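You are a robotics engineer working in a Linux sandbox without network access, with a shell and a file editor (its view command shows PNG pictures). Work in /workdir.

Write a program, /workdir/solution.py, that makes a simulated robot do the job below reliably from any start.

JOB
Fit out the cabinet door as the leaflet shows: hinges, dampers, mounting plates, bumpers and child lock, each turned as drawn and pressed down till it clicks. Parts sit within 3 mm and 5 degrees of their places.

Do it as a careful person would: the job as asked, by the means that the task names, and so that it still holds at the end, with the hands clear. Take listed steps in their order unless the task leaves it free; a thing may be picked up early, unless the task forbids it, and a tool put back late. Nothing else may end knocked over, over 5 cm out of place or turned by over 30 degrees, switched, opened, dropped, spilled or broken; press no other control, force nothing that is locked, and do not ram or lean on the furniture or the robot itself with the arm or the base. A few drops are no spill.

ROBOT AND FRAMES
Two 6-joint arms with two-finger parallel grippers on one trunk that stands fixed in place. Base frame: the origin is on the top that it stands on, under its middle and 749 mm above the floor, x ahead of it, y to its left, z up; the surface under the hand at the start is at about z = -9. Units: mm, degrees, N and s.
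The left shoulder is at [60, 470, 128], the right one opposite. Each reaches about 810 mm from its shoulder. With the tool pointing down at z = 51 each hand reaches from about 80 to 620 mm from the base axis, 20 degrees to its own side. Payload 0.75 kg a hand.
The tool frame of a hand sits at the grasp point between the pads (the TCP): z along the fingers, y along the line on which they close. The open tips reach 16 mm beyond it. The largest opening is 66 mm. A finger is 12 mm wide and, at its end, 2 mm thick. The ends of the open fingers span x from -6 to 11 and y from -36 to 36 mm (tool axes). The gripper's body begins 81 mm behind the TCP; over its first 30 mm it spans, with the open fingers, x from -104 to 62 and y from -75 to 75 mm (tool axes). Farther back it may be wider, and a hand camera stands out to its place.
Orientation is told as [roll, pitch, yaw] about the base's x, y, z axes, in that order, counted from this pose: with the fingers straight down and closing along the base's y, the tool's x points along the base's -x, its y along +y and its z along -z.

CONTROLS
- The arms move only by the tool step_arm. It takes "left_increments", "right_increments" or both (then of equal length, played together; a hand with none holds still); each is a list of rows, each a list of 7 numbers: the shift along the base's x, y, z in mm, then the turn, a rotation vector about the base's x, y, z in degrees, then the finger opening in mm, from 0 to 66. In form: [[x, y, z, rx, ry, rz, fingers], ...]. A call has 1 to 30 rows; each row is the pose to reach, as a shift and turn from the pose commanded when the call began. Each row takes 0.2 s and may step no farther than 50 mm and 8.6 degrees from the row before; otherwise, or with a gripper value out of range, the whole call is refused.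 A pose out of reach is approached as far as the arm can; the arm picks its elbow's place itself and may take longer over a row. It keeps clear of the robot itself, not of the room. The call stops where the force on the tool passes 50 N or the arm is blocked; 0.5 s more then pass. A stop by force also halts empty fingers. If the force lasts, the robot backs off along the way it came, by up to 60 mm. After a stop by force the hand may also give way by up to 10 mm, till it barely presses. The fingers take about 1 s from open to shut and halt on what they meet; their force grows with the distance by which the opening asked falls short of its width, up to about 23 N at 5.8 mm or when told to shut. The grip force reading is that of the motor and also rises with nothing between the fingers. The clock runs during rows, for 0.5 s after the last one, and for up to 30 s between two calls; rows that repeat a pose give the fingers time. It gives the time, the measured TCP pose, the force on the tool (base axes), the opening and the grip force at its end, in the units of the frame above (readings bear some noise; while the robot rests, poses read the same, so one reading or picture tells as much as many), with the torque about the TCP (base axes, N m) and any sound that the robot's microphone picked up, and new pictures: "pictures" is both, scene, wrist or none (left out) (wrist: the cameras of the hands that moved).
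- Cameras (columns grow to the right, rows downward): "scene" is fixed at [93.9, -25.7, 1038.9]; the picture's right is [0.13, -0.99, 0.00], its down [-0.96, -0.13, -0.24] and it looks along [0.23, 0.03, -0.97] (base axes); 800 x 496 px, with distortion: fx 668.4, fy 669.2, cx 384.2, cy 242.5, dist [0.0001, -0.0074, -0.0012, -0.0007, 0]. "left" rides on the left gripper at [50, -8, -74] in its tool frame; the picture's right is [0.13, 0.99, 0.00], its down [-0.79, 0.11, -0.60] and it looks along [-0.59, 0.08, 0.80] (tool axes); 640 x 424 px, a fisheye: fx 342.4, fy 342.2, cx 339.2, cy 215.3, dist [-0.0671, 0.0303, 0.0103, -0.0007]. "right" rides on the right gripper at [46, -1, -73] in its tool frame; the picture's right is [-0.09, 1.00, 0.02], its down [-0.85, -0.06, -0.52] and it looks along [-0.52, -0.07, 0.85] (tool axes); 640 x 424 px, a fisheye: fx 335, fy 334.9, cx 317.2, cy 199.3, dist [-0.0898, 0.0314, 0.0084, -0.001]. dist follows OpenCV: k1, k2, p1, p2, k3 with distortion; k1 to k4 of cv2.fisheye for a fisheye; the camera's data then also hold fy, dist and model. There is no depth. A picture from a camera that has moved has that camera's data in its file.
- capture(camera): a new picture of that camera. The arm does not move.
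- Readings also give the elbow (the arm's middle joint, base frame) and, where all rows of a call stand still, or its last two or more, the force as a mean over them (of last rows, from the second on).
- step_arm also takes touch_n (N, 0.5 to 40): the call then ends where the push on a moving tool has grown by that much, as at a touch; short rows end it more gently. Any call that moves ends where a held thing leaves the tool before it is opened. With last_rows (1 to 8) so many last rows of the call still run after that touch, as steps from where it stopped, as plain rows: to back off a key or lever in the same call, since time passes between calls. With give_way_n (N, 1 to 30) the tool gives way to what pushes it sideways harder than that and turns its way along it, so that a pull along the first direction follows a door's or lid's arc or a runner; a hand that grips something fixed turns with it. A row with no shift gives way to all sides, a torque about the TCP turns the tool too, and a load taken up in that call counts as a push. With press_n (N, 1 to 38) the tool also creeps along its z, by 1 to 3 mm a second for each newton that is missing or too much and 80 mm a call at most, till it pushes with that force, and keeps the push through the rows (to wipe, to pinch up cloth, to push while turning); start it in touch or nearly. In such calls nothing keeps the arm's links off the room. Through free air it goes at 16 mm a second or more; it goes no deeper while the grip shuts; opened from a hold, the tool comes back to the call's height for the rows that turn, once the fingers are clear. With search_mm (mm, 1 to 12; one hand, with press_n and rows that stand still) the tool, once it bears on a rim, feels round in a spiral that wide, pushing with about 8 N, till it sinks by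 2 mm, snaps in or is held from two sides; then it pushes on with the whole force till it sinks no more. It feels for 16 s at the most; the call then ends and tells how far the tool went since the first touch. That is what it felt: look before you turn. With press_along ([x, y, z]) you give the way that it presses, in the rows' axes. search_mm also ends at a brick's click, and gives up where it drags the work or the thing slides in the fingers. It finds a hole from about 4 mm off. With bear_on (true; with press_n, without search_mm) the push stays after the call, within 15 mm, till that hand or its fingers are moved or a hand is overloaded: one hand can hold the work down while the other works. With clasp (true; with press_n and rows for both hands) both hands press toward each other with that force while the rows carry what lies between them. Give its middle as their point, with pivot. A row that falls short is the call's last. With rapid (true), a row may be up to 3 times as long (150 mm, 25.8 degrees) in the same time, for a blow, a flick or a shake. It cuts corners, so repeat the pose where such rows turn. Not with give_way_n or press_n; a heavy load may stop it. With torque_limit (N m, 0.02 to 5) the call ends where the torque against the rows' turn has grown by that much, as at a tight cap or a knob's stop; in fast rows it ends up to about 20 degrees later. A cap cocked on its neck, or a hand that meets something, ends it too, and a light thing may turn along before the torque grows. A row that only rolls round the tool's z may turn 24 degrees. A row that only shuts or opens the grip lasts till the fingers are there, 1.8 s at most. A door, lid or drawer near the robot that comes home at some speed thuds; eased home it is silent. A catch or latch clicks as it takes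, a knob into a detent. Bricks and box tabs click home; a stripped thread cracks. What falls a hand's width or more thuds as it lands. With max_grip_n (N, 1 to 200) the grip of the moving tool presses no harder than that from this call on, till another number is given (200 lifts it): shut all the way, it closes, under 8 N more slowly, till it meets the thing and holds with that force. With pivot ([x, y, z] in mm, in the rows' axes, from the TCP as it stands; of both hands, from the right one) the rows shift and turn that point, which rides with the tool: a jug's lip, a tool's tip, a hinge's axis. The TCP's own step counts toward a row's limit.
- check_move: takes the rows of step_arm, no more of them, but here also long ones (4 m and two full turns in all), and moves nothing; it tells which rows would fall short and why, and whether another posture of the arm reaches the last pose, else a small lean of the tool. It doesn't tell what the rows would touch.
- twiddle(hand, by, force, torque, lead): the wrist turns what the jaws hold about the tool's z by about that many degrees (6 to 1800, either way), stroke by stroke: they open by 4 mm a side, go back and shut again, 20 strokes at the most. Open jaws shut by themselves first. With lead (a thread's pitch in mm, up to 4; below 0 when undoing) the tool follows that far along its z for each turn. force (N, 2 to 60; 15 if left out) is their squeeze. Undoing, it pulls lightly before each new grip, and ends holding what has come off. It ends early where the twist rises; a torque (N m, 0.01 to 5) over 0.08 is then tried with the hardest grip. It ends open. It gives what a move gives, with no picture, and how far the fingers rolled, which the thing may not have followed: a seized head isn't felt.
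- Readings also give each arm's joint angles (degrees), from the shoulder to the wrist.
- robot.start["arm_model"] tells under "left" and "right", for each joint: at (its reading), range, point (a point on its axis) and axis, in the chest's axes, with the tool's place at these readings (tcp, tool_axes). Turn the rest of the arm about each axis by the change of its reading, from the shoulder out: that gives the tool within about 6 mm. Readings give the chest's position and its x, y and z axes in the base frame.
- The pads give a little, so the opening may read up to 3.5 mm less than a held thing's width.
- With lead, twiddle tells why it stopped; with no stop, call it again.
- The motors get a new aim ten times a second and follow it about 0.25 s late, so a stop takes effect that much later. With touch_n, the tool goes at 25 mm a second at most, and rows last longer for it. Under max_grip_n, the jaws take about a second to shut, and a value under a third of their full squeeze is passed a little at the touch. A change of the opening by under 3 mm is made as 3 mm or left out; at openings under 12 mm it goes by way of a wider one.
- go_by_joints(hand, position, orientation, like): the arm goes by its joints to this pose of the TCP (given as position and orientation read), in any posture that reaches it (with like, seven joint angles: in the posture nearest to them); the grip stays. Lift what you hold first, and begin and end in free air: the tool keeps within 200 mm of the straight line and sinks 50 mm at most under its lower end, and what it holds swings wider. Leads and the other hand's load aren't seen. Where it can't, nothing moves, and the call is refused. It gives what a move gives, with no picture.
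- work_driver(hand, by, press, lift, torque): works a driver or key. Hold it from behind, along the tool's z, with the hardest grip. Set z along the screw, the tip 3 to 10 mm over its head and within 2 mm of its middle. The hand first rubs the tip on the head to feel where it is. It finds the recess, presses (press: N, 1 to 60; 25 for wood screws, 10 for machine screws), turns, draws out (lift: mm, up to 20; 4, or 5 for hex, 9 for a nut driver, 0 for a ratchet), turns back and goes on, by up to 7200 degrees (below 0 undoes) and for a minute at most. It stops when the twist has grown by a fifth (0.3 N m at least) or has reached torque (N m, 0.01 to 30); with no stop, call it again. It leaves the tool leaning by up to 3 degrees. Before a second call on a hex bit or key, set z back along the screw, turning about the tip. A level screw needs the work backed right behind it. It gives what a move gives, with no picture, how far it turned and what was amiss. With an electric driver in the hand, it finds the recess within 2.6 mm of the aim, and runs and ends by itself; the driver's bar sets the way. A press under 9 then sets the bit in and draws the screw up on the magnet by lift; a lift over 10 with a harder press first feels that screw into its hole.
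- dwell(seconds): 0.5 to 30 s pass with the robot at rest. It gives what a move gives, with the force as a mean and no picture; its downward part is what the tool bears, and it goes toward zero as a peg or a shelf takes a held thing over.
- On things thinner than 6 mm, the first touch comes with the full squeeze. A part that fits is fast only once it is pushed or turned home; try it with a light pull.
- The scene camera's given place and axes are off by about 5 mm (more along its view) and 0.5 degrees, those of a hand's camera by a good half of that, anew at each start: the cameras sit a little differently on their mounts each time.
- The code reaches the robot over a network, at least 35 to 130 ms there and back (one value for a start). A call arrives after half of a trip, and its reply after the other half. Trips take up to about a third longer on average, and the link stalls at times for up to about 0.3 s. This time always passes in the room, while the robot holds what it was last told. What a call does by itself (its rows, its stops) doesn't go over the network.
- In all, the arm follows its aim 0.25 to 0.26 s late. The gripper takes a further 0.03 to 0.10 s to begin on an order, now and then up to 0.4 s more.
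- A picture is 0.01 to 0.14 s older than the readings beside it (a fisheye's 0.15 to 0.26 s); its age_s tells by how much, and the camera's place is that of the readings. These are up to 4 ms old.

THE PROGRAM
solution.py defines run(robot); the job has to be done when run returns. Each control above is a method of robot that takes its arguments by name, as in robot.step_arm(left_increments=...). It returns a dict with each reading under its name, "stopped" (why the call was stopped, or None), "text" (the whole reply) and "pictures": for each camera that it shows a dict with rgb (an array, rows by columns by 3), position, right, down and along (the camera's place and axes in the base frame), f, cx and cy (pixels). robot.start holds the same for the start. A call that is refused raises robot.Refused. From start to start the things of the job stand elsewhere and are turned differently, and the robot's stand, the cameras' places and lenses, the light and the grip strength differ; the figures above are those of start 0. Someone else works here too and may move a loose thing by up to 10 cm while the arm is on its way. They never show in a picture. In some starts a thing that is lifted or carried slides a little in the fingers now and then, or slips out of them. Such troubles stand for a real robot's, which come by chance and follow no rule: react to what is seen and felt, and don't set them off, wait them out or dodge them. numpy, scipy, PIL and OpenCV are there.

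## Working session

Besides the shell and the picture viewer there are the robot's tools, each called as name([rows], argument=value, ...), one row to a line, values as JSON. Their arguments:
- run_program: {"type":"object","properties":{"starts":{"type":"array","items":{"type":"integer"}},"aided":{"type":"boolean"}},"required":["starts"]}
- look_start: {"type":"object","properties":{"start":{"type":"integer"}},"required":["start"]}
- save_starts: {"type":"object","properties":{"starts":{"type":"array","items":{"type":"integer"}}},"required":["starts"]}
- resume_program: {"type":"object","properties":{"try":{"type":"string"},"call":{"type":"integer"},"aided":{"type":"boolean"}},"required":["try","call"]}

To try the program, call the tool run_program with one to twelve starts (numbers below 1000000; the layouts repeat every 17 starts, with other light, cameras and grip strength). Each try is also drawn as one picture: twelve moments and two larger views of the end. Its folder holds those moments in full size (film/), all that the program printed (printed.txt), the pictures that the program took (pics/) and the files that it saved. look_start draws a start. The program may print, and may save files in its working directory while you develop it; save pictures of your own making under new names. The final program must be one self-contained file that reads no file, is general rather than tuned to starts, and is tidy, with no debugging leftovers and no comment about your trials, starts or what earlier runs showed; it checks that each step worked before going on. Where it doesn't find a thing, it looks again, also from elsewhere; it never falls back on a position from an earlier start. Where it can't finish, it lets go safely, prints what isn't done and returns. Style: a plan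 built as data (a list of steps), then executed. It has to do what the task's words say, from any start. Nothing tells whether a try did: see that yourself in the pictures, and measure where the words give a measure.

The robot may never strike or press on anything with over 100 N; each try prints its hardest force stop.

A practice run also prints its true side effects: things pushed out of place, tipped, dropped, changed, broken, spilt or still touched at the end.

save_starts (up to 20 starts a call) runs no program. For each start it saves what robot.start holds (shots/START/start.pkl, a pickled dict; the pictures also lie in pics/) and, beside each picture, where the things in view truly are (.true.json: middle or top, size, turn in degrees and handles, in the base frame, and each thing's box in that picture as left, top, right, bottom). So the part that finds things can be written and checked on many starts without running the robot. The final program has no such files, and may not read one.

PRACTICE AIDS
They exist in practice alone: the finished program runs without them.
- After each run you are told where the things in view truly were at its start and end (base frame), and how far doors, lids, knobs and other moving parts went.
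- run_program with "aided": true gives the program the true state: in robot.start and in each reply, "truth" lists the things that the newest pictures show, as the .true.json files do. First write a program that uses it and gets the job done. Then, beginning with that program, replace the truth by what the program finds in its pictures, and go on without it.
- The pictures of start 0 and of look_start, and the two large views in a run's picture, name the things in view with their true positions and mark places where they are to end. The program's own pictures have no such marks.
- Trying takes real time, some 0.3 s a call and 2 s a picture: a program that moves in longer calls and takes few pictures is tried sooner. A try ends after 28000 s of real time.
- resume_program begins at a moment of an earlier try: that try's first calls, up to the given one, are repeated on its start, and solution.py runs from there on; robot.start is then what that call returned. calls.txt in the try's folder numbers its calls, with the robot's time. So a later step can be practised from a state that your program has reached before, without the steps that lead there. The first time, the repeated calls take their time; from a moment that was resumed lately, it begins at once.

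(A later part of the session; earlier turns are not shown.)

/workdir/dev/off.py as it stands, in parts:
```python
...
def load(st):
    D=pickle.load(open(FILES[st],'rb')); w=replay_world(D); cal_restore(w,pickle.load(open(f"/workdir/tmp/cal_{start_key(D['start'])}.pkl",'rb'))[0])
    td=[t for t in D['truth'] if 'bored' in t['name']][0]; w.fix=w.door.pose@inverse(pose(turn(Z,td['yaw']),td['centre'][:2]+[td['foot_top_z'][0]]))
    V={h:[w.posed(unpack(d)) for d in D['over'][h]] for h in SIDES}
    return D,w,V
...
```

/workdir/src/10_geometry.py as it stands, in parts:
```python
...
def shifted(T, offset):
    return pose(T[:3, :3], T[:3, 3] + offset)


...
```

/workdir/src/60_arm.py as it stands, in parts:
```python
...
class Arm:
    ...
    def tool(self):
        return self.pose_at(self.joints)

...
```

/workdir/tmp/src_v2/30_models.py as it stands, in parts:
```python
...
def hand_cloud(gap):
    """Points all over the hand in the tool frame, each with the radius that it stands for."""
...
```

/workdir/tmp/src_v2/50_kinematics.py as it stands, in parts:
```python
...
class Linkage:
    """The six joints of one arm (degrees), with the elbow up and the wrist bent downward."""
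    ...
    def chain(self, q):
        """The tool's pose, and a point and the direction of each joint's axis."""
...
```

```bash
cd /workdir && cat src/10_geometry.py src/30_models.py src/40_vision.py exp/debug.py
```

```text
import collections
import contextlib
import copy
import functools
import itertools
from dataclasses import dataclass, field, replace
from typing import Callable

import cv2
import numpy as np
from scipy.spatial import ConvexHull
from scipy.spatial.transform import Rotation

# ---------------------------------------------------------------- geometry

X, Y, Z = np.eye(3)


def unit(v):
    return v / np.maximum(np.linalg.norm(v, axis=-1, keepdims=True), 1e-12)


def turn(axis, degrees):
    """Rotation matrix about an axis."""
    return cv2.Rodrigues(np.asarray(axis, float) * np.radians(degrees))[0]


def rotvec(rotation):
    """Rotation vector, in radians."""
    return Rotation.from_matrix(rotation).as_rotvec()


def angle(a, b):
    """Degrees between two directions."""
    return np.degrees(np.arccos(np.clip(unit(a) @ unit(b), -1, 1)))


def pose(rotation=None, position=(0, 0, 0)):
    result = np.eye(4)
    if rotation is not None:
        result[:3, :3] = rotation
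    result[:3, 3] = position
    return result


def inverse(T):
    return pose(T[:3, :3].T, -T[:3, :3].T @ T[:3, 3])


def apply(T, points):
    return np.asarray(points, float) @ T[:3, :3].T + T[:3, 3]


def shifted(T, offset):
    return pose(T[:3, :3], T[:3, 3] + offset)


def nudged(T, step):
    """T shifted (mm) and turned (radians) along its own axes."""
    return T @ pose(cv2.Rodrigues(np.asarray(step[3:6], float))[0], step[:3])


def offset_of(T, base):
    """The step that nudges base into T."""
    relative = inverse(base) @ T
    return np.r_[relative[:3, 3], rotvec(relative[:3, :3])]


def apart(A, B):
    """Millimetres and degrees between two poses."""
    step = offset_of(A, B)
    return np.linalg.norm(step[:3]), np.degrees(np.linalg.norm(step[3:]))


def heading(T):
    return np.degrees(np.arctan2(T[1, 0], T[0, 0]))


def stiffness(mm, degrees, frame=np.eye(4)):
    """Information matrix of a pose that is known to so many mm and degrees at a frame that rides on it."""
    weights = 1 / np.r_[np.ones(3) * mm, np.radians(np.ones(3) * degrees)] ** 2
    axes = frame[:3, :3].T
    carry = np.block([[axes, np.cross(frame[:3, 3], axes)], [np.zeros((3, 3)), axes]])
    return carry.T @ np.diag(weights) @ carry


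# ---------------------------------------------------------------- the things, in mm at nominal size

DOOR_TOP, BOARD_TOP = 21.0, 24.0
CUP_BORES = [(-90.0, 92.5), (90.0, 92.5)]
BUMPER_BORES = [(-132.0, -98.0), (132.0, -98.0)]
LOCK_BORE = (0.0, -85.0)


def bores(holes, height):
    return [(circle((x, y, height), r, count=32 if r > 6 else 16), Z, "hole") for x, y, r in holes]


def hinge_holes(x, y):
    return [(x, y, 17.3), (x - 22.5, y - 9.5, 3.7), (x + 22.5, y - 9.5, 3.7)]


def lock_holes(x, y):
    return [(x - 16, y, 4.8), (x + 16, y, 2.7)]


def door_model():
    """Origin on the table under its middle; the hinges sit along +y."""
    solids = [box((-150, 150), (-115, 115), (2, 16), "white")]
    for side in (-1, 1):
        solids += [box((-150, 150), (side * 58, side * 115), (16, DOOR_TOP), "white"),
                   box((side * 93.1, side * 150), (-58, 58), (16, DOOR_TOP), "white")]
    holes = lock_holes(*LOCK_BORE) + [(x, y, 2.4) for x, y in BUMPER_BORES]
    holes += [hole for centre in CUP_BORES for hole in hinge_holes(*centre)]
    return solids, bores(holes, DOOR_TOP) + [(rectangle((-35, 35), (-14, 10), 16), Z, "blue")]


def board_model(side):
    """A board with places for the parts; the left one is the right one's mirror image, without the lock's."""
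    solids = [box((-90, 90), (-110, 110), (2, BOARD_TOP), "wood"),
              box((side * 33, side * 51), (-12.3, 2.5), (BOARD_TOP, 36), "wood")]
    holes = [(side * -50, -5, 8.8), (side * -50, -75, 3.2), *hinge_holes(0, 65)] + lock_holes(40, -75) * (side > 0)
    return solids, bores(holes, BOARD_TOP) + [(rectangle((side * 36, side * 48), (-9.3, -0.5), 36), Z, "hole")]


def hinge_model():
    """Origin under the flange, on the cup's axis; the arm's channel faces +y."""
    wing = [circle((x, y, z), 7, count=16) for x in (-24, 24) for y in (-11.9, -6.9) for z in (0, 2)]
    solids = [rod((0, 0, 0), (0, 0, -11), 17.2, "steel", chamfer=1.2),
              rod((0, 0, 0), (0, 0, 2), 18.3, "steel"),
              Solid(np.vstack(wing), "steel"),
              box((-6.8, 6.8), (3.2, 13.2), (2, 10.8), "grey"),
              box((-8.9, 8.9), (3.0, 16.6), (10.8, 64.6), "steel", 0.8),
              box((-8.9, 8.9), (16.6, 22.3), (17, 21.7), "steel", 0.5)]
    marks = [(rectangle((-6.4, 6.4), (-14.3, -3.5), 2), Z, "hole")]
    marks += [(circle((0, 3, z), 3.2, -Y, 16), -Y, "steel") for z in (34.7, 53.1)]
    for side in (-1, 1):
        solids += [rod((side * 22.5, -9.5, 0), (side * 22.5, -9.5, -10.2), 3.7, "steel", chamfer=0.8),
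                   box((side * 6.1, side * 8.9), (16.6, 22.3), (21.7, 66), "steel", 0.5)]
        marks.append((circle((side * 22.5, -9.5, 2.5), 3.7, Z, 16), Z, "steel"))
    return solids, marks


def damper_model():
    """Origin under the middle of the body; the plunger points along +y."""
    solids = [box((-11.9, 11.9), (-8.95, 8.95), (0, 19.2), "grey", chamfer=2.5),
              box((-6, 6), (-2.9, 6.9), (-7.4, 0), "grey", 0.6),
              rod((0, 8.95, 13.4), (0, 12.5, 13.4), 3.9, "orange", 0.5)]
    return solids, [(rectangle((-4.1, 4.1), (0.85, 8.15), 19.3), Z, "orange")]


def plate_model():
    """Origin under the stem; the dowels point along +y."""
    solids = [box((-5.35, 5.35), (-3.7, 3.7), (0, 52), "steel", 0.7),
              box((-24.8, 24.8), (3.7, 6.3), (22.2, 42.2), "steel", 0.7)]
    solids += [rod((x, 6.3, 32.2), (x, 16.6, 32.2), 4, "white", chamfer=0.8) for x in (-16, 16)]
    return solids, []


def bumper_model():
    """Origin under the head."""
    return [rod((0, 0, 0), (0, 0, 9), 6.9, "brown", chamfer=0.8),
            rod((0, 0, 0), (0, 0, -8), 2.45, "brown", chamfer=0.9)], []


def lock_model():
    """Origin under the middle of the body; the hook points along -y."""
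    hook = [(x, y, z) for x in (-7.8, 7.8) for y, z in ((1.9, 30), (-10.7, 30), (-2.1, 40), (1.9, 40))]
    return [box((-23, 23), (-13, 13), (0, 16), "white", chamfer=2.6),
            rod((-16, 0, 0), (-16, 0, -10), 4.7, "white", chamfer=0.9),
            rod((16, 0, 0), (16, 0, -10), 2.7, "white", chamfer=0.9),
            box((-7.8, 7.8), (-2.1, 1.9), (16, 30), "red"), Solid(hook, "red")], []


ROBOT_COLUMNS = [(0, 0, 115, 60), (0, 0, 900, 25), (60, 470, 170, 78), (60, -470, 170, 78), (60, 470, 9, 98), (60, -470, 9, 98)]
TIP = np.array([3.4, 0.2, 15.85])       # the middle between the fingertips, in the tool frame
FINGER_SECTIONS = [(15.85, -1.57, 8.42, -0.05, 1.7), (-42, -22.4, 19.8, 5.76, 27.5),
                   (-51, -26, 28, 6.6, 31.5), (-66, -28, 30, 8, 34)]


def finger_pair(gap, sections):
    """A stretch of both fingers in the tool frame; a section is z, two x and two distances from the opening."""
    return [Solid([(x, 0.2 + side * (gap / 2 + y), z) for z, x0, x1, y0, y1 in sections
                   for x in (x0, x1) for y in (y0, y1)], "black") for side in (-1, 1)]


def fingers(gap):
    return finger_pair(gap, FINGER_SECTIONS[:2])


def finger_roots(gap):
    return finger_pair(gap, FINGER_SECTIONS[1:])


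@functools.cache
def hand_cloud(gap):
    """Points all over the hand in the tool frame, each with the radius that it stands for."""
    rows = []
    for z in (15.85, 13, 10, 7, 4, 0, -4, -8, -13, -18, -24, -30, -36, -42, -51, -58, -66):
        x0, x1, y0, y1 = (np.interp(z, *np.array(FINGER_SECTIONS)[::-1, [0, i]].T) for i in range(1, 5))
        rows += [(x, 0.2 + side * (gap / 2 + y), z, max(0, -z / 20))
                 for side in (-1, 1) for x in np.linspace(x0, x1, 5) for y in (y0, y1)]
    blocks = [((-30, 24), (-70, 70), (-86, -106)), ((50, 62), (-14, 14), (-78, -100)),
              ((-102, -40), (-16, 16), (-99, -135)), ((-30, 30), (-30, 30), (-120, -230)),
              ((-24, 24), (gap / 2 + 10, gap / 2 + 34), (-74, -74)), ((-24, 24), (-gap / 2 - 10, -gap / 2 - 34), (-74, -74))]
    for block in blocks:
        axes = [np.linspace(a, b, 1 + int(np.ceil(abs(b - a) / 18))) for a, b in block]
        rows += [(*p, 11) for p in itertools.product(*axes) if any(v in ends for v, ends in zip(p, block))]
    return np.array(rows)


SEATS = {
    "hinge": [(x, y, DOOR_TOP) for x, y in CUP_BORES],
    "damper": [(x, y - 10.9, DOOR_TOP + 2) for x, y in CUP_BORES],
    "plate": [(x, y + 20.6, DOOR_TOP + 21.7) for x, y in CUP_BORES],
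    "bumper": [(x, y, DOOR_TOP) for x, y in BUMPER_BORES],
    "lock": [(*LOCK_BORE, DOOR_TOP)],
}
HOLDERS = {
    ("left board", "plate"): [pose(turn(Z, yaw), (-42, -4.9, BOARD_TOP)) for yaw in (0, 180)],
    ("right board", "plate"): [pose(turn(Z, yaw), (42, -4.9, BOARD_TOP)) for yaw in (0, 180)],
    ("right board", "lock"): [pose(None, (40, -75, BOARD_TOP))],
}
COUNTS = {"hinge": 2, "plate": 2, "lock": 1, "damper": 2, "bumper": 2}
BOARDS = ("left board", "right board")
MODELS = {"door": door_model, "left board": lambda: board_model(-1), "right board": lambda: board_model(1),
          "hinge": hinge_model, "damper": damper_model, "plate": plate_model, "bumper": bumper_model, "lock": lock_model}


@functools.cache
def nominal_shape(kind):
    return Shape(*MODELS[kind](), spacing={"hinge": 1.5, "plate": 1.5, "lock": 1.5, "damper": 1, "bumper": 1}.get(kind, 3))


# ---------------------------------------------------------------- pictures

class View:
    """A fisheye picture with the camera's pose; screens are (shape, pose, margin) that block the sight."""

    def __init__(self, picture, side, joints, gap):
        self.side, self.joints, self.gap = side, joints, gap
        self.tool, self.camera, self.screens = np.eye(4), np.eye(4), []
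        self.rgb = np.asarray(picture["rgb"])
        self.focal = np.array([picture["f"], picture["fy"]])
        self.middle = np.array([picture["cx"], picture["cy"]])
        self.distortion = np.r_[np.asarray(picture["dist"], float)[3::-1], 1]
        self.smooth = cv2.GaussianBlur(self.rgb.astype(np.float32), (0, 0), 0.7)
        self.grain = 0.3 + 1.5 * np.median(abs(self.rgb - self.smooth))
        self.field = self._lit_field()

    def _lit_field(self):
        """The pixels inside the lens's image circle."""
        _, labels = cv2.connectedComponents((self.smooth.max(2) < 12).astype(np.uint8))
        corners = labels[[0, 0, -1, -1], [0, -1, 0, -1]]
        dark = np.isin(labels, corners[corners > 0]).astype(np.uint8)
        return cv2.dilate(dark, np.ones((21, 21), np.uint8)) == 0

    def varied(self, **changes):
        other = copy.copy(self)
        vars(other).update(changes)
        return other

    @property
    def eye(self):
        return self.camera[:3, 3]

    def project(self, points):
        local = (points - self.eye) @ self.camera[:3, :3]
        radius = np.maximum(np.hypot(local[..., 0], local[..., 1]), 1e-9)
        theta = np.minimum(np.arctan2(radius, local[..., 2]), 1.6)
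        bent = theta * np.polyval(self.distortion, theta ** 2)
        return self.middle + self.focal * local[..., :2] * (bent / radius)[..., None]

    def rays(self, pixels):
        flat = (np.asarray(pixels, float) - self.middle) / self.focal
        bent = theta = np.maximum(np.linalg.norm(flat, axis=-1, keepdims=True), 1e-9)
        for _ in range(8):
            theta = bent / np.polyval(self.distortion, theta ** 2)
        return np.concatenate([flat / bent * np.sin(theta), np.cos(theta)], -1) @ self.camera[:3, :3].T

    def on_plane(self, pixels, height):
        rays = self.rays(pixels)
        return self.eye + rays * (height - self.eye[2]) / np.minimum(rays[..., 2:], -1e-3)

    def sees(self, points, border=4):
        """Which points lie in the picture and behind no screen."""
        pixels = self.project(points).round().astype(int)
        size = np.array(self.field.shape[::-1])
        seen = ((pixels >= border) & (pixels < size - border)).all(1)
        seen[seen] = self.field[pixels[seen, 1], pixels[seen, 0]]
        for shape, T, margin in self.screens:
            back = inverse(T)
            seen[seen] = ~shape.hides(apply(back, points[seen]), apply(back, self.eye), margin)
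        return seen

    def colours(self, pixels):
        """Colours at a two-dimensional array of pixel positions."""
        return cv2.remap(self.smooth, pixels.astype(np.float32), None, cv2.INTER_LINEAR,
                         borderMode=cv2.BORDER_REPLICATE)


class Trace:
    """The visible edges of a shape in one view, and the picture's edges beside them."""

    def __init__(self, shape, T, view, reach):
        self.view = view
        index, points, contour = shape.outline(apply(inverse(T), view.eye))
        seen = view.sees(apply(T, points))
        self.index, self.points, self.contour = index[seen], points[seen], contour[seen]
        self.pixels = view.project(apply(T, self.points))
        along = view.project(apply(T, self.points + 0.1 * shape.tangents[self.index])) - self.pixels
        span = np.linalg.norm(along, axis=1) * 10 * shape.lengths[self.index]
        self.weights = np.minimum(span, 6) / 6 * np.where(self.contour | shape.flat[self.index], 1, 0.4)
        self.normals = unit(along)[:, ::-1] * (1, -1)
        if len(self.points) and reach:
            self._search(unit(along), int(reach))

    def _search(self, along, reach):
        """Finds the strongest edges on each sample's normal that run the way the model's does."""
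        steps = np.arange(-reach - 2, reach + 3)
        line = self.pixels[:, None] + steps[:, None] * self.normals[:, None]
        before, centre, after = (self.view.colours(line + side * along[:, None]) for side in (-1.5, 0, 1.5))
        profile = (before + centre + after) / 3
        across = np.linalg.norm(profile[:, 2:] - profile[:, :-2], axis=2) / 2
        lengthwise = np.linalg.norm(after - before, axis=2)[:, 2:-2] / 3
        left, peak, right = across[:, :-2], across[:, 1:-1], across[:, 2:]
        floor = 0.025 * profile[:, 2:-2].mean(2) + 0.8 * self.view.grain
        strength = peak ** 2 / (peak ** 2 + floor ** 2 + 4 * lengthwise ** 2) * ((peak >= left) & (peak > right))
        place = steps[2:-2] + np.clip(0.5 * (right - left) / np.maximum(2 * peak - left - right, 1e-6), -0.5, 0.5)
        best = np.argsort(-strength, axis=1)[:, :4]
        self.strengths = np.take_along_axis(strength, best, 1)
        self.places = np.take_along_axis(place, best, 1)

    def moved(self, T):
        """Pixels by which each sample has moved along its normal at another pose."""
        return ((self.view.project(apply(T, self.points)) - self.pixels) * self.normals).sum(1)

    def match(self, moved, width):
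        """Distance to each sample's best edge, and how well that edge agrees (0 to 1)."""
        errors = self.places - moved[:, None]
        merits = self.strengths / (1 + (errors / width) ** 2) ** 2
        rows, best = np.arange(len(errors)), merits.argmax(1)
        return errors[rows, best], merits[rows, best]

    def jacobian(self, T):
        """Motion of the samples for a nudge of the pose."""
        places = apply(T, self.points)
        slope = np.stack([((self.view.project(places + 0.05 * axis) - self.pixels) * self.normals).sum(1) / 0.05
                          for axis in T[:3, :3].T], 1)
        return np.c_[slope, np.cross(self.points, slope)]


@dataclass
class Fit:
    pose: np.ndarray
    score: float = 0.0        # share of the visible edges that the pictures confirm
    support: float = 0.0      # amount of confirmed edge
    merit: float = 0.0        # the same, beyond what chance would give
    information: np.ndarray = field(default_factory=lambda: np.zeros((6, 6)))


def fit_shape(shape, T, views, prior, reaches=(10, 6, 3, 2), anchor=None):
    """Moves a shape until its edges lie on those of the pictures; prior ties it to anchor."""
    anchor = T if anchor is None else anchor
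    for reach in reaches:
        traces = [t for t in (Trace(shape, T, view, reach) for view in views) if len(t.points)]
        if not traces:
            return Fit(T)
        slopes = np.vstack([trace.jacobian(T) for trace in traces])
        weights = np.concatenate([trace.weights for trace in traces])
        for width in np.maximum(reach * np.array([1.0, 0.8, 0.6, 0.5]), 1.5):
            errors, merits = np.hstack([trace.match(trace.moved(T), width) for trace in traces])
            weighted = slopes.T * (weights * merits / (0.4 * width) ** 2)
            information = weighted @ slopes
            T = nudged(T, np.linalg.solve(information + prior, weighted @ errors - prior @ offset_of(T, anchor)))
    support = weights @ np.concatenate([trace.match(trace.moved(T), 2.0)[1] for trace in traces])
    return Fit(T, support / (weights.sum() + 1), support, support - 0.35 * weights.sum(), information)


def swung(shape, T, view, span=40):
    """The pose, swung about the camera by up to span pixels to where its edges agree best."""
    trace = Trace(shape, T, view, 1.4 * span)
    if not len(trace.points):
        return T
    shifts = np.array(list(itertools.product(range(-span, span + 1, 3), repeat=2)))
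    best = max(shifts, key=lambda shift: trace.weights @ trace.match(trace.normals @ shift, 4.0)[1])
    middle = trace.pixels.mean(0)
    rotation = cv2.Rodrigues(np.cross(view.rays(middle), view.rays(middle + best)))[0]
    return pose(rotation, view.eye - rotation @ view.eye) @ T




import pickle, time, os
np.set_printoptions(precision=1, suppress=True, linewidth=200)
DBG = dict(n=0, notes=[], k=0, robot=None, world=None)
class Spy:
    def __init__(s, robot):
        s.r = robot; s.start = s.last = robot.start; s.Refused = robot.Refused; s.n = 0; s.truth = []
    def __getattr__(s, k):
        def f(**kw):
            r = getattr(s.r, k)(**kw); s.n += 1
            if 't' in r: s.last = r
            if r.get('truth'): s.truth = r['truth']
            for l in r['text'].splitlines():
                if l.startswith('heard'): note('<' + l + '>')
            return r
        return f
def spy(robot):
    DBG['robot'] = Spy(robot); return DBG['robot']
def note(s): DBG['notes'].append(s)
def say(*a):
    r = DBG['robot']
    print('%4d %4d' % (r.last['t'], r.n) if r else '', *a, '{' + ' '.join(DBG['notes']) + '}' if DBG['notes'] else '', flush=True, file=LOG() if r else None); DBG['notes'].clear()
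    DBG['n'] += a[0] == 'TROUBLE'
    if r and (r.last['t'] > 3600 or DBG['n'] > 9): print('ABORT', flush=True); os._exit(0)
@functools.cache
def LOG(): return open('log.txt', 'w')
def troubled(e):
    import traceback
    say('TROUBLE', e if isinstance(e, Trouble) else traceback.format_exc())
def degs(o): return np.r_[o[:3], np.degrees(o[3:])]
def show(h):
    T = h.place.pose @ h.grasp.pose
    return '%s t%d%s o%.0f c%.1f' % ('SEAT' if h.place.final else 'HOLDER' if h.place.depth else '(%d,%d)up%s' % (*h.place.pose[:2, 3], ''.join('%+d' % round(x) for x in h.place.pose[2, :3])), angle(T[:3, 2], -Z), '^' if T[2, 0] > .1 else 'v' if T[2, 0] < -.1 else '', (h.opening - h.grasp.width) / 2, h.cost)
def describe(M):
    return ' | '.join('%s%.0f %s > %s' % (b.arm.side[0].upper() + '~' * b.grasp.rough, b.grasp.width, '' if a is None else show(a) if i == 0 else show(a).split(' ', 1)[1], show(b)) for i, (a, b) in enumerate(M))
def pack(v):
    return dict(png=cv2.imencode('.jpg', v.rgb, [cv2.IMWRITE_JPEG_QUALITY, 97, cv2.IMWRITE_JPEG_SAMPLING_FACTOR, 0x111111])[1], f=v.focal[0], fy=v.focal[1], cx=v.middle[0], cy=v.middle[1], dist=v.distortion[3::-1], side=v.side, joints=v.joints, gap=v.gap)
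def world_state(w):
    c = w.calibration
    return dict(v={k: getattr(c, k) for k in ('blocks', 'values', 'expected', 'spreads', 'mounts')}, scale=w.scale, slabs={n: (t.kind, t.pose) for n, t in w.slabs.items()}, parts=[(p.kind, p.pose, p.clicked) for p in w.parts],
                leaf=[(t.shape.solids[0].points, t.pose) for t in w.fixtures if t.kind == 'leaflet'], loads=[a.load and (a.load.kind, a.load.pose, vars(a.grasp)) for a in w.arms])
def world_restore(w, S):
    vars(w.calibration).update(copy.deepcopy(S['v'])); w.scale = S['scale']; w.shapes = {k: nominal_shape(k).scaled(w.scale) for k in MODELS}
    w.slabs = {n: Thing(k, w.shapes[k], T) for n, (k, T) in S['slabs'].items()}; w.parts = [Thing(k, w.shapes[k], T, c) for k, T, c in S['parts']]
    w.fixtures += [Thing('leaflet', Shape([Solid(P, 'white')], spacing=500), T) for P, T in S['leaf']]
    for a, l in zip(w.arms, S['loads']):
        if l: a.load = Thing(l[0], w.shapes[l[0]], l[1]); a.grasp = Grasp(**l[2]); a.opening = 0.
def keep(tag, views, world, **kw):
    r = DBG['robot']
    if not r: return
    DBG['world'] = world = world or DBG['world']
    start = {**r.start, 'pictures': {k: {**p, 'rgb': None} for k, p in r.start['pictures'].items()}}
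    pickle.dump(dict(views=[pack(v) for v in views], world=world_state(world), truth=r.truth, start=start, **kw), open('k%04d_%s.pkl' % (r.n, tag), 'wb'))
def start_key(start): return '/workdir/tmp/world_%d_%d_%d.pkl' % (start['left_position'][0] * 10, start['right_position'][2] * 10, start['pictures']['left']['f'] * 10)
def restore(w):
    DBG['world'] = w
    if not os.path.exists('/workdir/tmp/USE_CACHE') or not os.path.exists(start_key(w.robot.start)): return False
    world_restore(w, pickle.load(open(start_key(w.robot.start), 'rb')))
    for a in w.arms[::-1]: w.park(a)
    return True
def store(w):
    try: pickle.dump(world_state(w), open(start_key(w.robot.start), 'wb'))
    except OSError: pickle.dump(world_state(w), open(os.path.basename(start_key(w.robot.start)), 'wb'))
```

```bash
cd /workdir && cat exp/selfc.py; cat dev/ed.py; cat lg; cat dev/kk.py dev/a1.py; python3 -c "
import pickle,collections,re
d=pickle.load(open('runs/020_start121/selfc.pkl','rb'))
print(len(d))
c=collections.Counter(re.sub(r'[-\d.]+','N',t) for s,q,t in d)
for k,v in c.most_common(12): print(v,k[:400])
"
```

```text
def run(robot):
    w=World(robot); rng=np.random.default_rng(1); out=[]
    print(robot.start['left_joint angles'],robot.start['right_joint angles'])
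    for a in w.arms[::-1]:
        w.park(a); print(a.joints); a.anchor(); print(a.joints)
    def rows(a,qs): return [np.r_[T[:3,3]-a.aim[:3,3],np.degrees(rotvec(T[:3,:3]@a.aim[:3,:3].T)),40].tolist() for T in map(a.linkage.tool,qs)]
    a=w.arms[1]; q=np.array([13.24,-17.01,157.35,33.82,26.92,111.85])
    r=robot.check_move(right_increments=rows(a,np.linspace(a.joints,q,12)[1:])); print({k:v for k,v in r.items() if k!='pictures'})
    for a in w.arms:
        n=0
        while n<700:
            q=rng.uniform(a.linkage.LOW,a.linkage.HIGH); T=a.linkage.tool(q)
            if T[2,2]>-.5 or not 0<T[2,3]<260 or T[0,3]<80 or abs(T[1,3])>600 or (q[2]<120 and rng.random()<.6): continue
            n+=1
            up=a.raised(q,80)
            try: r=robot.check_move(**{a.side+'_increments':rows(a,[*np.linspace(a.joints,up,8)[1:],q])}); out.append((a.side,q,r['text']))
            except robot.Refused as e: out.append((a.side,q,'REFUSED '+str(e)))
    pickle.dump(out,open('selfc.pkl','wb'))
    a=w.arms[1]; q=np.array([-13.24,-17.01,157.35,33.82,26.92,111.85]); w.travel(a,a.raised(q,100)); print(a.reply['text'][:300])
    for h in (40,20,10):
        a.follow([a.raised(q,h)]); print(h,a.joints-a.raised(q,h),[l for l in a.reply['text'].splitlines() if not l.startswith(('left','right','chest','t:'))],a.reply['stopped'])
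def edit(p, *pairs):
    p='/workdir/src/'+p if '/' not in p else p
    s=open(p).read()
    for a,b in pairs:
        assert a in s, (p,a)
        s=s.replace(a,b,1)
    open(p,'w').write(s)
def between(p, a, b, new):
    p='/workdir/src/'+p if '/' not in p else p
    s=open(p).read(); i=s.index(a); j=s.index(b,i) if b else len(s)
    open(p,'w').write(s[:i]+new+s[j:])
#!/bin/bash
sed 's/{[dlr] [0-9][^}<:]*}//; s/\b[dlr] [01]\.[0-9][0-9]\/-\?[0-9]* [0-9.]* \?//g; s/  */ /g; s/\[ /[/g; s/-0\. /0 /g; s/\. / /g' /workdir/runs/$1/log.txt | grep '^ \?[0-9]' | cut -c1-${3:-170} | sed -n "${2:-1,\$}p"
from lib import *
class Fake: pass
def kload(f):
    D=pickle.load(open(f,'rb')); r=Fake(); r.start=D['start']; w=World(r); world_restore(w,D['world'])
    V=[]
    for d in D['views']:
        v=w.posed(View({**d,'rgb':cv2.imdecode(d['png'],1)},d['side'],d['joints'],d['gap'])); V.append(v)
    return D,w,V
def kf(run,n): return glob.glob('/workdir/runs/%s/k%04d_*.pkl'%(run,n))[0]
def kshow(run,ns,n=330,cols=4):
    ims=[]
    for i in ns:
        D,w,V=kload(kf(run,i)); sh=w.shapes[D['kind']]
        for v in V:
            items=[(sh,D['pose'])]+([(sh,D['before'])] if 'before' in D else [])
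            im=overlay(v,items,n,half=None if 'spot' not in D else max(45,sh.radius*2.2)); cv2.putText(im,str(i),(3,14),0,.5,(255,0,0)); ims.append(im)
    sheet(ims,cols)
if __name__=='__main__': kshow(sys.argv[1],[int(a) for a in sys.argv[2:]])
from kk import *
def redo(run,n,kind=None,hint=False):
    D,w,V=kload(kf(run,n)); kind=kind or D['kind']; out=[]
    for ups in (RESTS[kind],leanings(kind)):
        t=time.time(); f=recognise(w,kind,D['spot'],V,ups,[seat_of(w,kind,i).pose for i in range(2)] if hint else []); out.append(f)
        print(run,n,kind,'%.2f/%d'%(f.score,f.merit),apply(f.pose,w.shapes[kind].centre).round(),f.pose[2,:3],'%.1fs'%(time.time()-t))
    f=max(out,key=lambda f:f.merit)
    return [overlay(w.screened(v),[(w.shapes[kind],f.pose)],330) for v in V]
if __name__=='__main__':
    sheet(redo('018_start113',816)+redo('018_start113',776)+redo('018_start104',1459,hint=True)+redo('018_start104',1123),4)
1400
1051 every row is in reach
38 right hand would fall short: row N, N (row N: joint N at its end (N is at the shoulder); short by N mm and N degrees; another posture of the arm reaches the last pose)
32 left hand would fall short: row N, N (row N: joint N at its end (N is at the shoulder); short by N mm and N degrees; another posture of the arm reaches the last pose)
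31 left hand would fall short: row N (row N: the arm would meet the robot's body; short by N mm and N degrees; no clear posture reaches the last pose from here; it does with the tool turned by [N, N, N] degrees about the base axes)
29 right hand would fall short: row N, N, N (row N: joint N at its end (N is at the shoulder); short by N mm and N degrees; another posture of the arm reaches the last pose)
25 left hand would fall short: row N, N, N (row N: joint N at its end (N is at the shoulder); short by N mm and N degrees; another posture of the arm reaches the last pose)
23 right hand would fall short: row N (row N: the arm would meet the robot's body; short by N mm and N degrees; no clear posture reaches the last pose from here)
22 left hand would fall short: row N (row N: the arm would meet the robot's body; short by N mm and N degrees; no clear posture reaches the last pose from here)
22 right hand would fall short: row N (row N: the arm would meet the robot's body; short by N mm and N degrees; no clear posture reaches the last pose from here; it does with the tool turned by [N, N, N] degrees about the base axes)
17 left hand would fall short: row N, N (row N: the arm would meet the robot's body; short by N mm and N degrees; no clear posture reaches the last pose from here)
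14 right hand would fall short: row N, N (row N: the arm would meet the robot's body; short by N mm and N degrees; no clear posture reaches the last pose from here)
11 left hand would fall short: row N (row N: joint N at its end (N is at the shoulder); short by N mm and N degrees; another posture of the arm reaches the last pose)
```

```bash
cd /workdir/dev && export OMP_NUM_THREADS=1 OPENBLAS_NUM_THREADS=1 && cat > sc1.py <<'E'
from lib import *
import re
d=pickle.load(open('/workdir/runs/020_start121/selfc.pkl','rb'))
R=[]
for s,q,t in d:
    L=Linkage(s); T,P,A=L.chain(q)
    m=re.search(r'row ([\d, ]+) \(row (\d+): ([^;]*);.*?short by ([\d.]+) mm and ([\d.]+)',t)
    cls=0 if t.startswith('every') else 1 if 'meet' in t else 2
    R.append((s,q,cls,m.groups() if m else None,T,P))
import collections
print(collections.Counter((r[2],r[3] and re.sub(r'\d+ is at','',r[3][2]), r[3] and r[3][0][-1]) for r in R))
for s,q,c,m,T,P in R:
    if c==1:
        L=Linkage(s); p=T[:3,3]-L.shoulder; w=P[3]-L.shoulder
        print(s[0],q.round().astype(int),m[0],m[3],m[4],'tcp',T[:3,3].round().astype(int),'r %d wr %d wz %d'%(np.hypot(*p[:2]),np.hypot(*w[:2]),P[3][2]))
E
python3 sc1.py | cut -c1-150 | (head -1 | cut -c1-1000; cat) | awk 'NR==1 || NR%3==0' | head -60
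```

```text
Counter({(0, None, None): 1051, (2, 'joint 6 at its end ( the shoulder)', '8'): 180, (1, "the arm would meet the robot's body", '8'): 146, (2, 'the ar
l [103 -33 155 -15  70  70] 8 31.0 0.0 tcp [ 86 360  62] r 113 wr 141 wz 250
l [ -7 -18 155 -16  51 139] 8 73.0 0.0 tcp [202 530  20] r 154 wr 170 wz 213
l [ 31 -16 161 -27  81  84] 8 79.0 0.0 tcp [126 535  61] r 92 wr 148 wz 188
l [   9  -15  159  -25   90 -148] 7, 8 28.0 22.0 tcp [ 81 552  83] r 84 wr 154 wz 190
l [-38 -36 157   1  61 -55] 8 50.0 0.0 tcp [159 545  54] r 124 wr 129 wz 253
l [  2 -18 165  75  25 101] 8 47.0 0.0 tcp [266 381  16] r 224 wr 129 wz 180
l [-36   9 161  68  57  79] 7, 8 6.0 8.0 tcp [244 411   3] r 192 wr 155 wz 120
l [ -65  -18  156   20   74 -143] 8 76.0 0.0 tcp [149 506  48] r 96 wr 166 wz 210
l [-64 -27 146  27 113  25] 8 21.0 3.0 tcp [148 462 170] r 88 wr 178 wz 276
l [ 80 -16 158  -3  46 -29] 7, 8 4.0 1.0 tcp [ 92 337   0] r 136 wr 160 wz 198
r [-34  18 141   0  78 -35] 7, 8 31.0 8.0 tcp [ 131 -521    5] r 87 wr 255 wz 112
r [ 58 -15 164 -59  44  43] 8 13.0 0.0 tcp [ 240 -408   17] r 190 wr 134 wz 175
r [-34 -39 162  45  64 -27] 8 12.0 1.0 tcp [ 224 -428   80] r 169 wr 110 wz 234
r [ 98 -45 161  -7 104  31] 6, 7, 8 9.0 3.0 tcp [  86 -494   99] r 35 wr 100 wz 250
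r [ 24 -40 159 -18  51 -24] 8 19.0 1.0 tcp [ 221 -452   61] r 162 wr 114 wz 250
r [ 44 -44 164 -18  84 -51] 6, 7, 8 3.0 1.0 tcp [ 114 -502   60] r 63 wr 92 wz 233
r [ -67  -23  162   44   79 -151] 8 52.0 0.0 tcp [ 206 -465   78] r 146 wr 134 wz 199
r [ 66 -19 161  -6  70  76] 7, 8 39.0 7.0 tcp [  94 -439   26] r 46 wr 144 wz 196
r [  0   0 157  55  64  27] 8 45.0 0.0 tcp [ 177 -323   30] r 187 wr 176 wz 149
r [  2 -18 155 -48  56 -86] 8 4.0 0.0 tcp [ 230 -587   58] r 206 wr 169 wz 214
r [-20  -3 150  14  83 167] 7, 8 13.0 132.0 tcp [ 129 -444   55] r 74 wr 206 wz 177
r [-81  -8 151   4  58  41] 7, 8 11.0 5.0 tcp [  93 -598    9] r 132 wr 199 wz 196
r [ 22   0 145  -2  93  -6] 8 50.0 0.0 tcp [ 121 -454   78] r 62 wr 231 wz 183
r [ 70 -30 151 -20  69 -25] 8 29.0 0.0 tcp [ 163 -370   76] r 143 wr 157 wz 263
r [ 22 -27 162   8  56  93] 7, 8 20.0 6.0 tcp [ 136 -416   13] r 92 wr 128 wz 208
r [-23   0 155  41  71  90] 8 37.0 0.0 tcp [ 190 -389   37] r 152 wr 189 wz 155
r [ 29 -23 162 -22  62 -43] 7, 8 13.0 6.0 tcp [ 156 -490   22] r 98 wr 134 wz 201
r [ 12 -16 165 -49  52 -60] 8 51.0 0.0 tcp [ 191 -564   19] r 161 wr 131 wz 177
r [-16 -17 153  -6  85  38] 7, 8 6.0 1.0 tcp [ 103 -503   66] r 54 wr 177 wz 218
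r [-97 -18 152  28  95 -10] 8 17.0 0.0 tcp [ 147 -528  110] r 104 wr 182 wz 223
r [  1 -28 159 -35  63 137] 8 50.0 0.0 tcp [ 171 -570   53] r 149 wr 138 wz 222
r [ 93  -6 161 -53  59  92] 8 36.0 0.0 tcp [ 190 -360   23] r 169 wr 152 wz 160
```

```bash
cd /workdir/dev && export OMP_NUM_THREADS=1 OPENBLAS_NUM_THREADS=1 && cat > sc2.py <<'E'
from lib import *
import re
from scipy.optimize import minimize
d=pickle.load(open('/workdir/runs/020_start121/selfc.pkl','rb'))
import collections
print(collections.Counter(re.sub(r'[-\d.]+','N',t.split(': ')[2].split(';')[0]) for s,q,t in d if not t.startswith('every')))
Ts=[];y=[];Q=[];S=[]
for s,q,t in d:
    if t.startswith('every') or "robot's body" in t:
        L=Linkage(s); T=L.tool(q); Ts.append(shifted(T,-L.shoulder)); y.append('body' in t); Q.append(q); S.append(s)
    elif 'at its end' not in t: print(s,q.round(),Linkage(s).tool(q)[:3,3].round(),t[20:140])
Ts=np.array(Ts);y=np.array(y);Q=np.array(Q)
cl=hand_cloud(40)
P=np.einsum('nij,kj->nki',Ts[:,:3,:3],cl[:,:3])+Ts[:,None,:3,3]
r=(np.hypot(P[...,0],P[...,1])-cl[:,3]).min(1)
print('cloud r: collide max',np.sort(r[y])[-25:].round(),'free min',np.sort(r[~y])[:25].round())
for z0 in (0,-40,-80,-100,-120,-160):
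  for x0 in (0,-20,-40):
    p=Ts[:,:3,:3]@[x0,0,z0]+Ts[:,:3,3]
    for h in (-130,-60):
        r=np.linalg.norm(p-[0,0,h],axis=1); 
        th=np.sort(r[y&(r<300)])[-3]
        print(z0,x0,h,'th %.0f'%th,'free lost',(r[~y]<th).sum(),end=' | ')
    print()
E
python3 sc2.py | cut -c1-220
```

```text
Counter({'joint N at its end (N is at the shoulder)': 185, "the arm would meet the robot's body": 146, 'the arm is stretched': 18})
left [  36.   11.   90.  -37.   39. -136.] [543. 206. 227.]  short: row 7, 8 (row 7: the arm is stretched; short by 50.0 mm and 240.0 degrees; another posture of the arm reaches th
left [  63.   26.   87.  -19.   21. -111.] [356. -59. 112.]  short: row 7, 8 (row 7: the arm is stretched; short by 75.0 mm and 227.0 degrees; another posture of the arm reaches th
left [  31.   48.   63.  -39.   56. -125.] [628. 246.  17.]  short: row 7, 8 (row 7: the arm is stretched; short by 57.0 mm and 263.0 degrees; another posture of the arm reaches th
left [  34.   33.   62.  -34.   76. -136.] [574. 250. 162.]  short: row 7, 8 (row 7: the arm is stretched; short by 50.0 mm and 290.0 degrees; another posture of the arm reaches th
left [-13.  61.  42.  46.  41. 165.] [772. 535.  23.]  short: row 7 (row 7: the arm is stretched; short by 54.0 mm and 307.0 degrees; another posture of the arm reaches the l
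left [  72.   29.   78.    1.   30. -137.] [ 250. -120.  128.]  short: row 6, 7, 8 (row 6: the arm is stretched; short by 73.0 mm and 203.0 degrees; another posture of the arm reaches
left [  54.   36.   50.  -14.   41. -144.] [484. -65. 241.]  short: row 7 (row 7: the arm is stretched; short by 97.0 mm and 308.0 degrees; another posture of the arm reaches the l
left [  75.   36.   59.    6.   56. -159.] [ 200. -136.  135.]  short: row 6, 7, 8 (row 6: the arm is stretched; short by 82.0 mm and 215.0 degrees; another posture of the arm reaches
left [-10.  47.  61.  52.  31. 141.] [751. 514.  77.]  short: row 7 (row 7: the arm is stretched; short by 46.0 mm and 290.0 degrees; another posture of the arm reaches the l
left [  79.   51.   57.   41.   41. -142.] [ 100. -201.   30.]  short: row 7 (row 7: the arm is stretched; short by 101.0 mm and 228.0 degrees; another posture of the arm reaches the 
left [  50.   40.   65.    8.   24. -144.] [491. -62. 117.]  short: row 7 (row 7: the arm is stretched; short by 83.0 mm and 270.0 degrees; another posture of the arm reaches the l
left [  51.   46.   73.  -77.   24. -146.] [548.   4.  41.]  short: row 6 (row 6: the arm is stretched; short by 84.0 mm and 246.0 degrees; another posture of the arm reaches the l
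left [ 65.  27.  86. -61.  36. -71.] [401. -25. 138.]  short: row 7 (row 7: the arm is stretched; short by 91.0 mm and 259.0 degrees; another posture of the arm reaches the l
left [  66.   46.   36.   58.   83. -156.] [ 144. -141.  238.]  short: row 6 (row 6: the arm is stretched; short by 78.0 mm and 219.0 degrees; another posture of the arm reaches the l
right [  43.   44.   61.  -36.   52. -149.] [ 579. -109.   64.] l short: row 6, 7, 8 (row 6: the arm is stretched; short by 57.0 mm and 227.0 degrees; another posture of the arm reache
right [  11.   48.   42.  -33.   44. -152.] [ 767. -405.  169.] l short: row 7 (row 7: the arm is stretched; short by 49.0 mm and 318.0 degrees; another posture of the arm reaches the 
right [  78.   35.   46.   -7.   78. -126.] [204.  99. 203.] l short: row 7 (row 7: the arm is stretched; short by 101.0 mm and 286.0 degrees; another posture of the arm reaches the
right [  70.   40.   38.  -30.   70. -106.] [362.  94. 238.] l short: row 7 (row 7: the arm is stretched; short by 106.0 mm and 318.0 degrees; another posture of the arm reaches the
cloud r: collide max [ 79.  80.  82.  84.  85.  88.  89.  90.  91.  91.  91.  92.  93.  93.  95.  97. 100. 102. 103. 110. 117. 120. 121. 264. 269.] free min [ 5.  6.  9. 18. 21. 27. 27. 28. 28. 28. 32. 33. 35. 36. 36. 39
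0 0 -130 th 225 free lost 128 | 0 0 -60 th 231 free lost 207 | 
0 -20 -130 th 220 free lost 113 | 0 -20 -60 th 217 free lost 158 | 
0 -40 -130 th 232 free lost 136 | 0 -40 -60 th 223 free lost 164 | 
-40 0 -130 th 229 free lost 103 | -40 0 -60 th 205 free lost 114 | 
-40 -20 -130 th 234 free lost 126 | -40 -20 -60 th 195 free lost 89 | 
-40 -40 -130 th 237 free lost 123 | -40 -40 -60 th 205 free lost 106 | 
-80 0 -130 th 251 free lost 139 | -80 0 -60 th 207 free lost 106 | 
-80 -20 -130 th 258 free lost 150 | -80 -20 -60 th 204 free lost 82 | 
-80 -40 -130 th 256 free lost 139 | -80 -40 -60 th 207 free lost 88 | 
-100 0 -130 th 268 free lost 173 | -100 0 -60 th 213 free lost 116 | 
-100 -20 -130 th 276 free lost 199 | -100 -20 -60 th 213 free lost 98 | 
-100 -40 -130 th 274 free lost 175 | -100 -40 -60 th 220 free lost 114 | 
-120 0 -130 th 286 free lost 216 | -120 0 -60 th 230 free lost 155 | 
-120 -20 -130 th 272 free lost 157 | -120 -20 -60 th 231 free lost 149 | 
-120 -40 -130 th 271 free lost 143 | -120 -40 -60 th 238 free lost 162 | 
-160 0 -130 th 295 free lost 181 | -160 0 -60 th 264 free lost 239 | 
-160 -20 -130 th 297 free lost 189 | -160 -20 -60 th 268 free lost 232 | 
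-160 -40 -130 th 293 free lost 154 | -160 -40 -60 th 274 free lost 246 | 
```

```bash
cd /workdir/dev && export OMP_NUM_THREADS=1 OPENBLAS_NUM_THREADS=1 && cat > sc3.py <<'E'
from lib import *
d=pickle.load(open('/workdir/runs/020_start121/selfc.pkl','rb'))
Ts=[];y=[];Q=[];S=[];TX=[]
for s,q,t in d:
    if t.startswith('every') or "robot's body" in t:
        L=Linkage(s); T=L.tool(q); Ts.append(shifted(T,-L.shoulder*[1,1,0])); y.append('body' in t); Q.append(q); S.append(s); TX.append(t)
Ts=np.array(Ts);y=np.array(y);Q=np.array(Q)
cl=hand_cloud(40)
P=np.einsum('nij,kj->nki',Ts[:,:3,:3],cl[:,:3])+Ts[:,None,:3,3]
def dcyl(R,H,cx=0):
    a=np.hypot(P[...,0]-cx,P[...,1])-R; b=P[...,2]-H
    return (np.hypot(np.maximum(a,0),np.maximum(b,0))+np.minimum(np.maximum(a,b),0)-cl[:,3])
D=dcyl(78,170); m=D.min(1); am=D.argmin(1)
for i in np.argsort(-np.where(y,m,-99))[:26]:
    print(S[i][0],Q[i].round().astype(int),'d %.0f'%m[i],cl[am[i],:3].round(),P[i,am[i]].round(),'tcp',Ts[i,:3,3].round(),TX[i].split('short by')[1][:26])
E
python3 sc3.py | cut -c1-220
```

```text
l [ 93  16 125 -82  38  28] d 191 [  30.  -30. -230.] [ -28. -279.  169.] tcp [ 103. -421.   38.]  10.0 mm and 0.0 degrees; 
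r [ 95  10 124 -65  23   9] d 189 [  30.   30. -230.] [-29. 273. 205.] tcp [ 32. 440.  53.]  21.0 mm and 0.0 degrees; 
l [-43   3 133  -1  86 116] d 43 [-2. 22. 16.] [90. 80. 62.] tcp [104. 103.  59.]  21.0 mm and 0.0 degrees; 
l [ 76   6 136 -22  90 147] d 42 [-2. 22. 16.] [ 87. -82.  69.] tcp [ 103. -103.   71.]  21.0 mm and 0.0 degrees; 
l [ 72  14 140 -27  83 108] d 39 [ 28.  52. -51.] [  66. -100.   85.] tcp [122. -83.  34.]  35.0 mm and 0.0 degrees; 
l [ 35   6 139  23  88  -3] d 32 [10. 26.  7.] [  44. -101.   61.] tcp [  47. -129.   63.]  40.0 mm and 0.0 degrees; 
r [-39  -2 149  66  65  97] d 25 [-102.  -16. -135.] [102. -51. 112.] tcp [255.   8.  68.]  11.0 mm and 0.0 degrees; 
r [ 27  -9 147  -5  67 -33] d 24 [ 28.  52. -51.] [86. 59. 96.] tcp [124.  44.  30.]  65.0 mm and 0.0 degrees; 
l [ 57   5 137 -12  88 -13] d 22 [  8. -22.  16.] [ 76. -65.  57.] tcp [101. -77.  59.]  35.0 mm and 0.0 degrees; 
l [  1  -7 154  39  46  20] d 19 [ 24.  70. -96.] [105. -24.  84.] tcp [165. -93.   4.]  28.0 mm and 0.0 degrees; 
r [  2 -18 155 -48  56 -86] d 17 [-102.   16.  -99.] [105.   8.  86.] tcp [ 170. -117.   58.]  4.0 mm and 0.0 degrees; n
l [ -20  -14  158   27   35 -121] d 15 [   6.  -70. -106.] [101.  27.  92.] tcp [188.  14.   0.]  28.0 mm and 0.0 degrees; 
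r [ 33   2 148  27  67 -95] d 15 [ 24.  70. -86.] [ 66.  81. 118.] tcp [ 55. 134.  18.]  15.0 mm and 0.0 degrees; 
l [ 88 -25 146 -23  81 -10] d 14 [ 24. -70. -86.] [  -9. -103.  165.] tcp [  82. -117.   98.]  5.0 mm and 0.0 degrees; n
r [-81  -8 151   4  58  41] d 14 [ 24. -70. -86.] [ -12. -102.  110.] tcp [  33. -128.    9.]  11.0 mm and 5.0 degrees; 
l [-23 -14 158  47  56 -14] d 13 [ 24.  70. -86.] [100.  18.  72.] tcp [174. -59.  34.]  33.0 mm and 0.0 degrees; 
r [ 35 -13 162  67  35  41] d 13 [ -30.  -70. -106.] [54. 86. 73.] tcp [ 93. 195.  12.]  14.0 mm and 0.0 degrees; 
l [-32  -4 138  -3  90 -43] d 13 [  8. -22.  16.] [76. 49. 83.] tcp [94. 71. 81.]  6.0 mm and 0.0 degrees; n
r [-21  -6 145   9  78  -4] d 12 [  8. -22.  16.] [ 87. -20.  38.] tcp [111.  -9.  48.]  60.0 mm and 0.0 degrees; 
l [ 30  -6 140   8  88  21] d 10 [ 8. 22. 16.] [ 68. -55.  74.] tcp [ 82. -80.  77.]  19.0 mm and 0.0 degrees; 
r [ 58 -15 164 -59  44  43] d 7 [  62.   14. -100.] [88. 38. 88.] tcp [180.  62.  17.]  13.0 mm and 0.0 degrees; 
l [ 36 -28 163 -39  22 163] d 6 [ -30.   30. -183.] [ 82. -47. 175.] tcp [200. -88.  35.]  13.0 mm and 0.0 degrees; 
l [ -42   -7  149   23   64 -143] d 6 [-30. -70. -86.] [ 81.  50. 120.] tcp [143.  34.  25.]  78.0 mm and 0.0 degrees; 
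l [-17 -23 164 -47  32  19] d 6 [  30.  -30. -199.] [ 92.  13. 177.] tcp [149. 125.  17.]  8.0 mm and 0.0 degrees; n
l [   5  -28  159   32   39 -136] d 5 [ -30.  -70. -106.] [ 83. -43. 120.] tcp [178. -83.  41.]  4.0 mm and 0.0 degrees; n
r [  0   0 157  55  64  27] d 2 [-30. -70. -96.] [84. 35. 68.] tcp [117. 147.  30.]  45.0 mm and 0.0 degrees; 
```

```bash
cd /workdir/dev && export OMP_NUM_THREADS=1 OPENBLAS_NUM_THREADS=1 && cat >> sc3.py <<'E'
print('----')
ok=Q[:,0]<88
Ts,y,Q=Ts[ok],y[ok],Q[ok]
rng=np.random.default_rng(0)
def feat(p):
    R,H,cx,z1,r1,x1=p
    out=[]
    for z0,r,x0 in ((0,0,0),(z1,r1,x1)):
        c=Ts[:,:3,:3]@[x0,0,z0]+Ts[:,:3,3]
        a=np.hypot(c[:,0]-cx,c[:,1])-R; b=c[:,2]-H
        out.append(np.hypot(np.maximum(a,0),np.maximum(b,0))+np.minimum(np.maximum(a,b),0)-r)
    return np.min(out,0)
useful=(~y)&(Ts[:,2,3]<110)
def loss(p):
    f=feat(p); th=f[y].max(); return (1/(1+np.exp((f[useful]-th)/3))).sum(),th
for fixed in ([1,1,1,1,1,1],[0,1,0,1,1,0],[0,1,0,1,1,1]):
    best=np.array([0,120,0,-90,20,0.]); bl=loss(best)[0]
    for i in range(6000):
        p=best+rng.normal(size=6)*rng.choice([2,8,25])*fixed
        l=loss(p)[0]
        if l<bl: best,bl=p,l
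    print(best.round(),loss(best),useful.sum(),y.sum())
E
python3 sc3.py | sed -n '/----/,$p'; python3 - <<'E'
import json,glob,numpy as np
P=[]
for f in glob.glob('/workdir/shots/*/pics/*scene*.true.json')+glob.glob('/workdir/shots/*/*.true.json'):
    d=json.load(open(f)); d=d if isinstance(d,list) else d.get('things',d)
    for t in d:
        p=t.get('middle') or t.get('top') or t.get('position')
        if p: P.append((round(np.hypot(p[0]-60,abs(p[1])-470)),t.get('name'),f.split('/')[3]))
print(sorted(P)[:30])
E
```

```text
----
[  30.   82.    9. -105.   44.  -29.] (np.float64(28.15532843114983), np.float64(111.57269902027932)) 484 131
[   0.   56.    0. -181.   85.    0.] (np.float64(85.59071507688923), np.float64(153.3490081191478)) 484 131
[   0.   62.    0. -107.   49.  -30.] (np.float64(26.94702701109266), np.float64(148.49585188472116)) 484 131
[]
```

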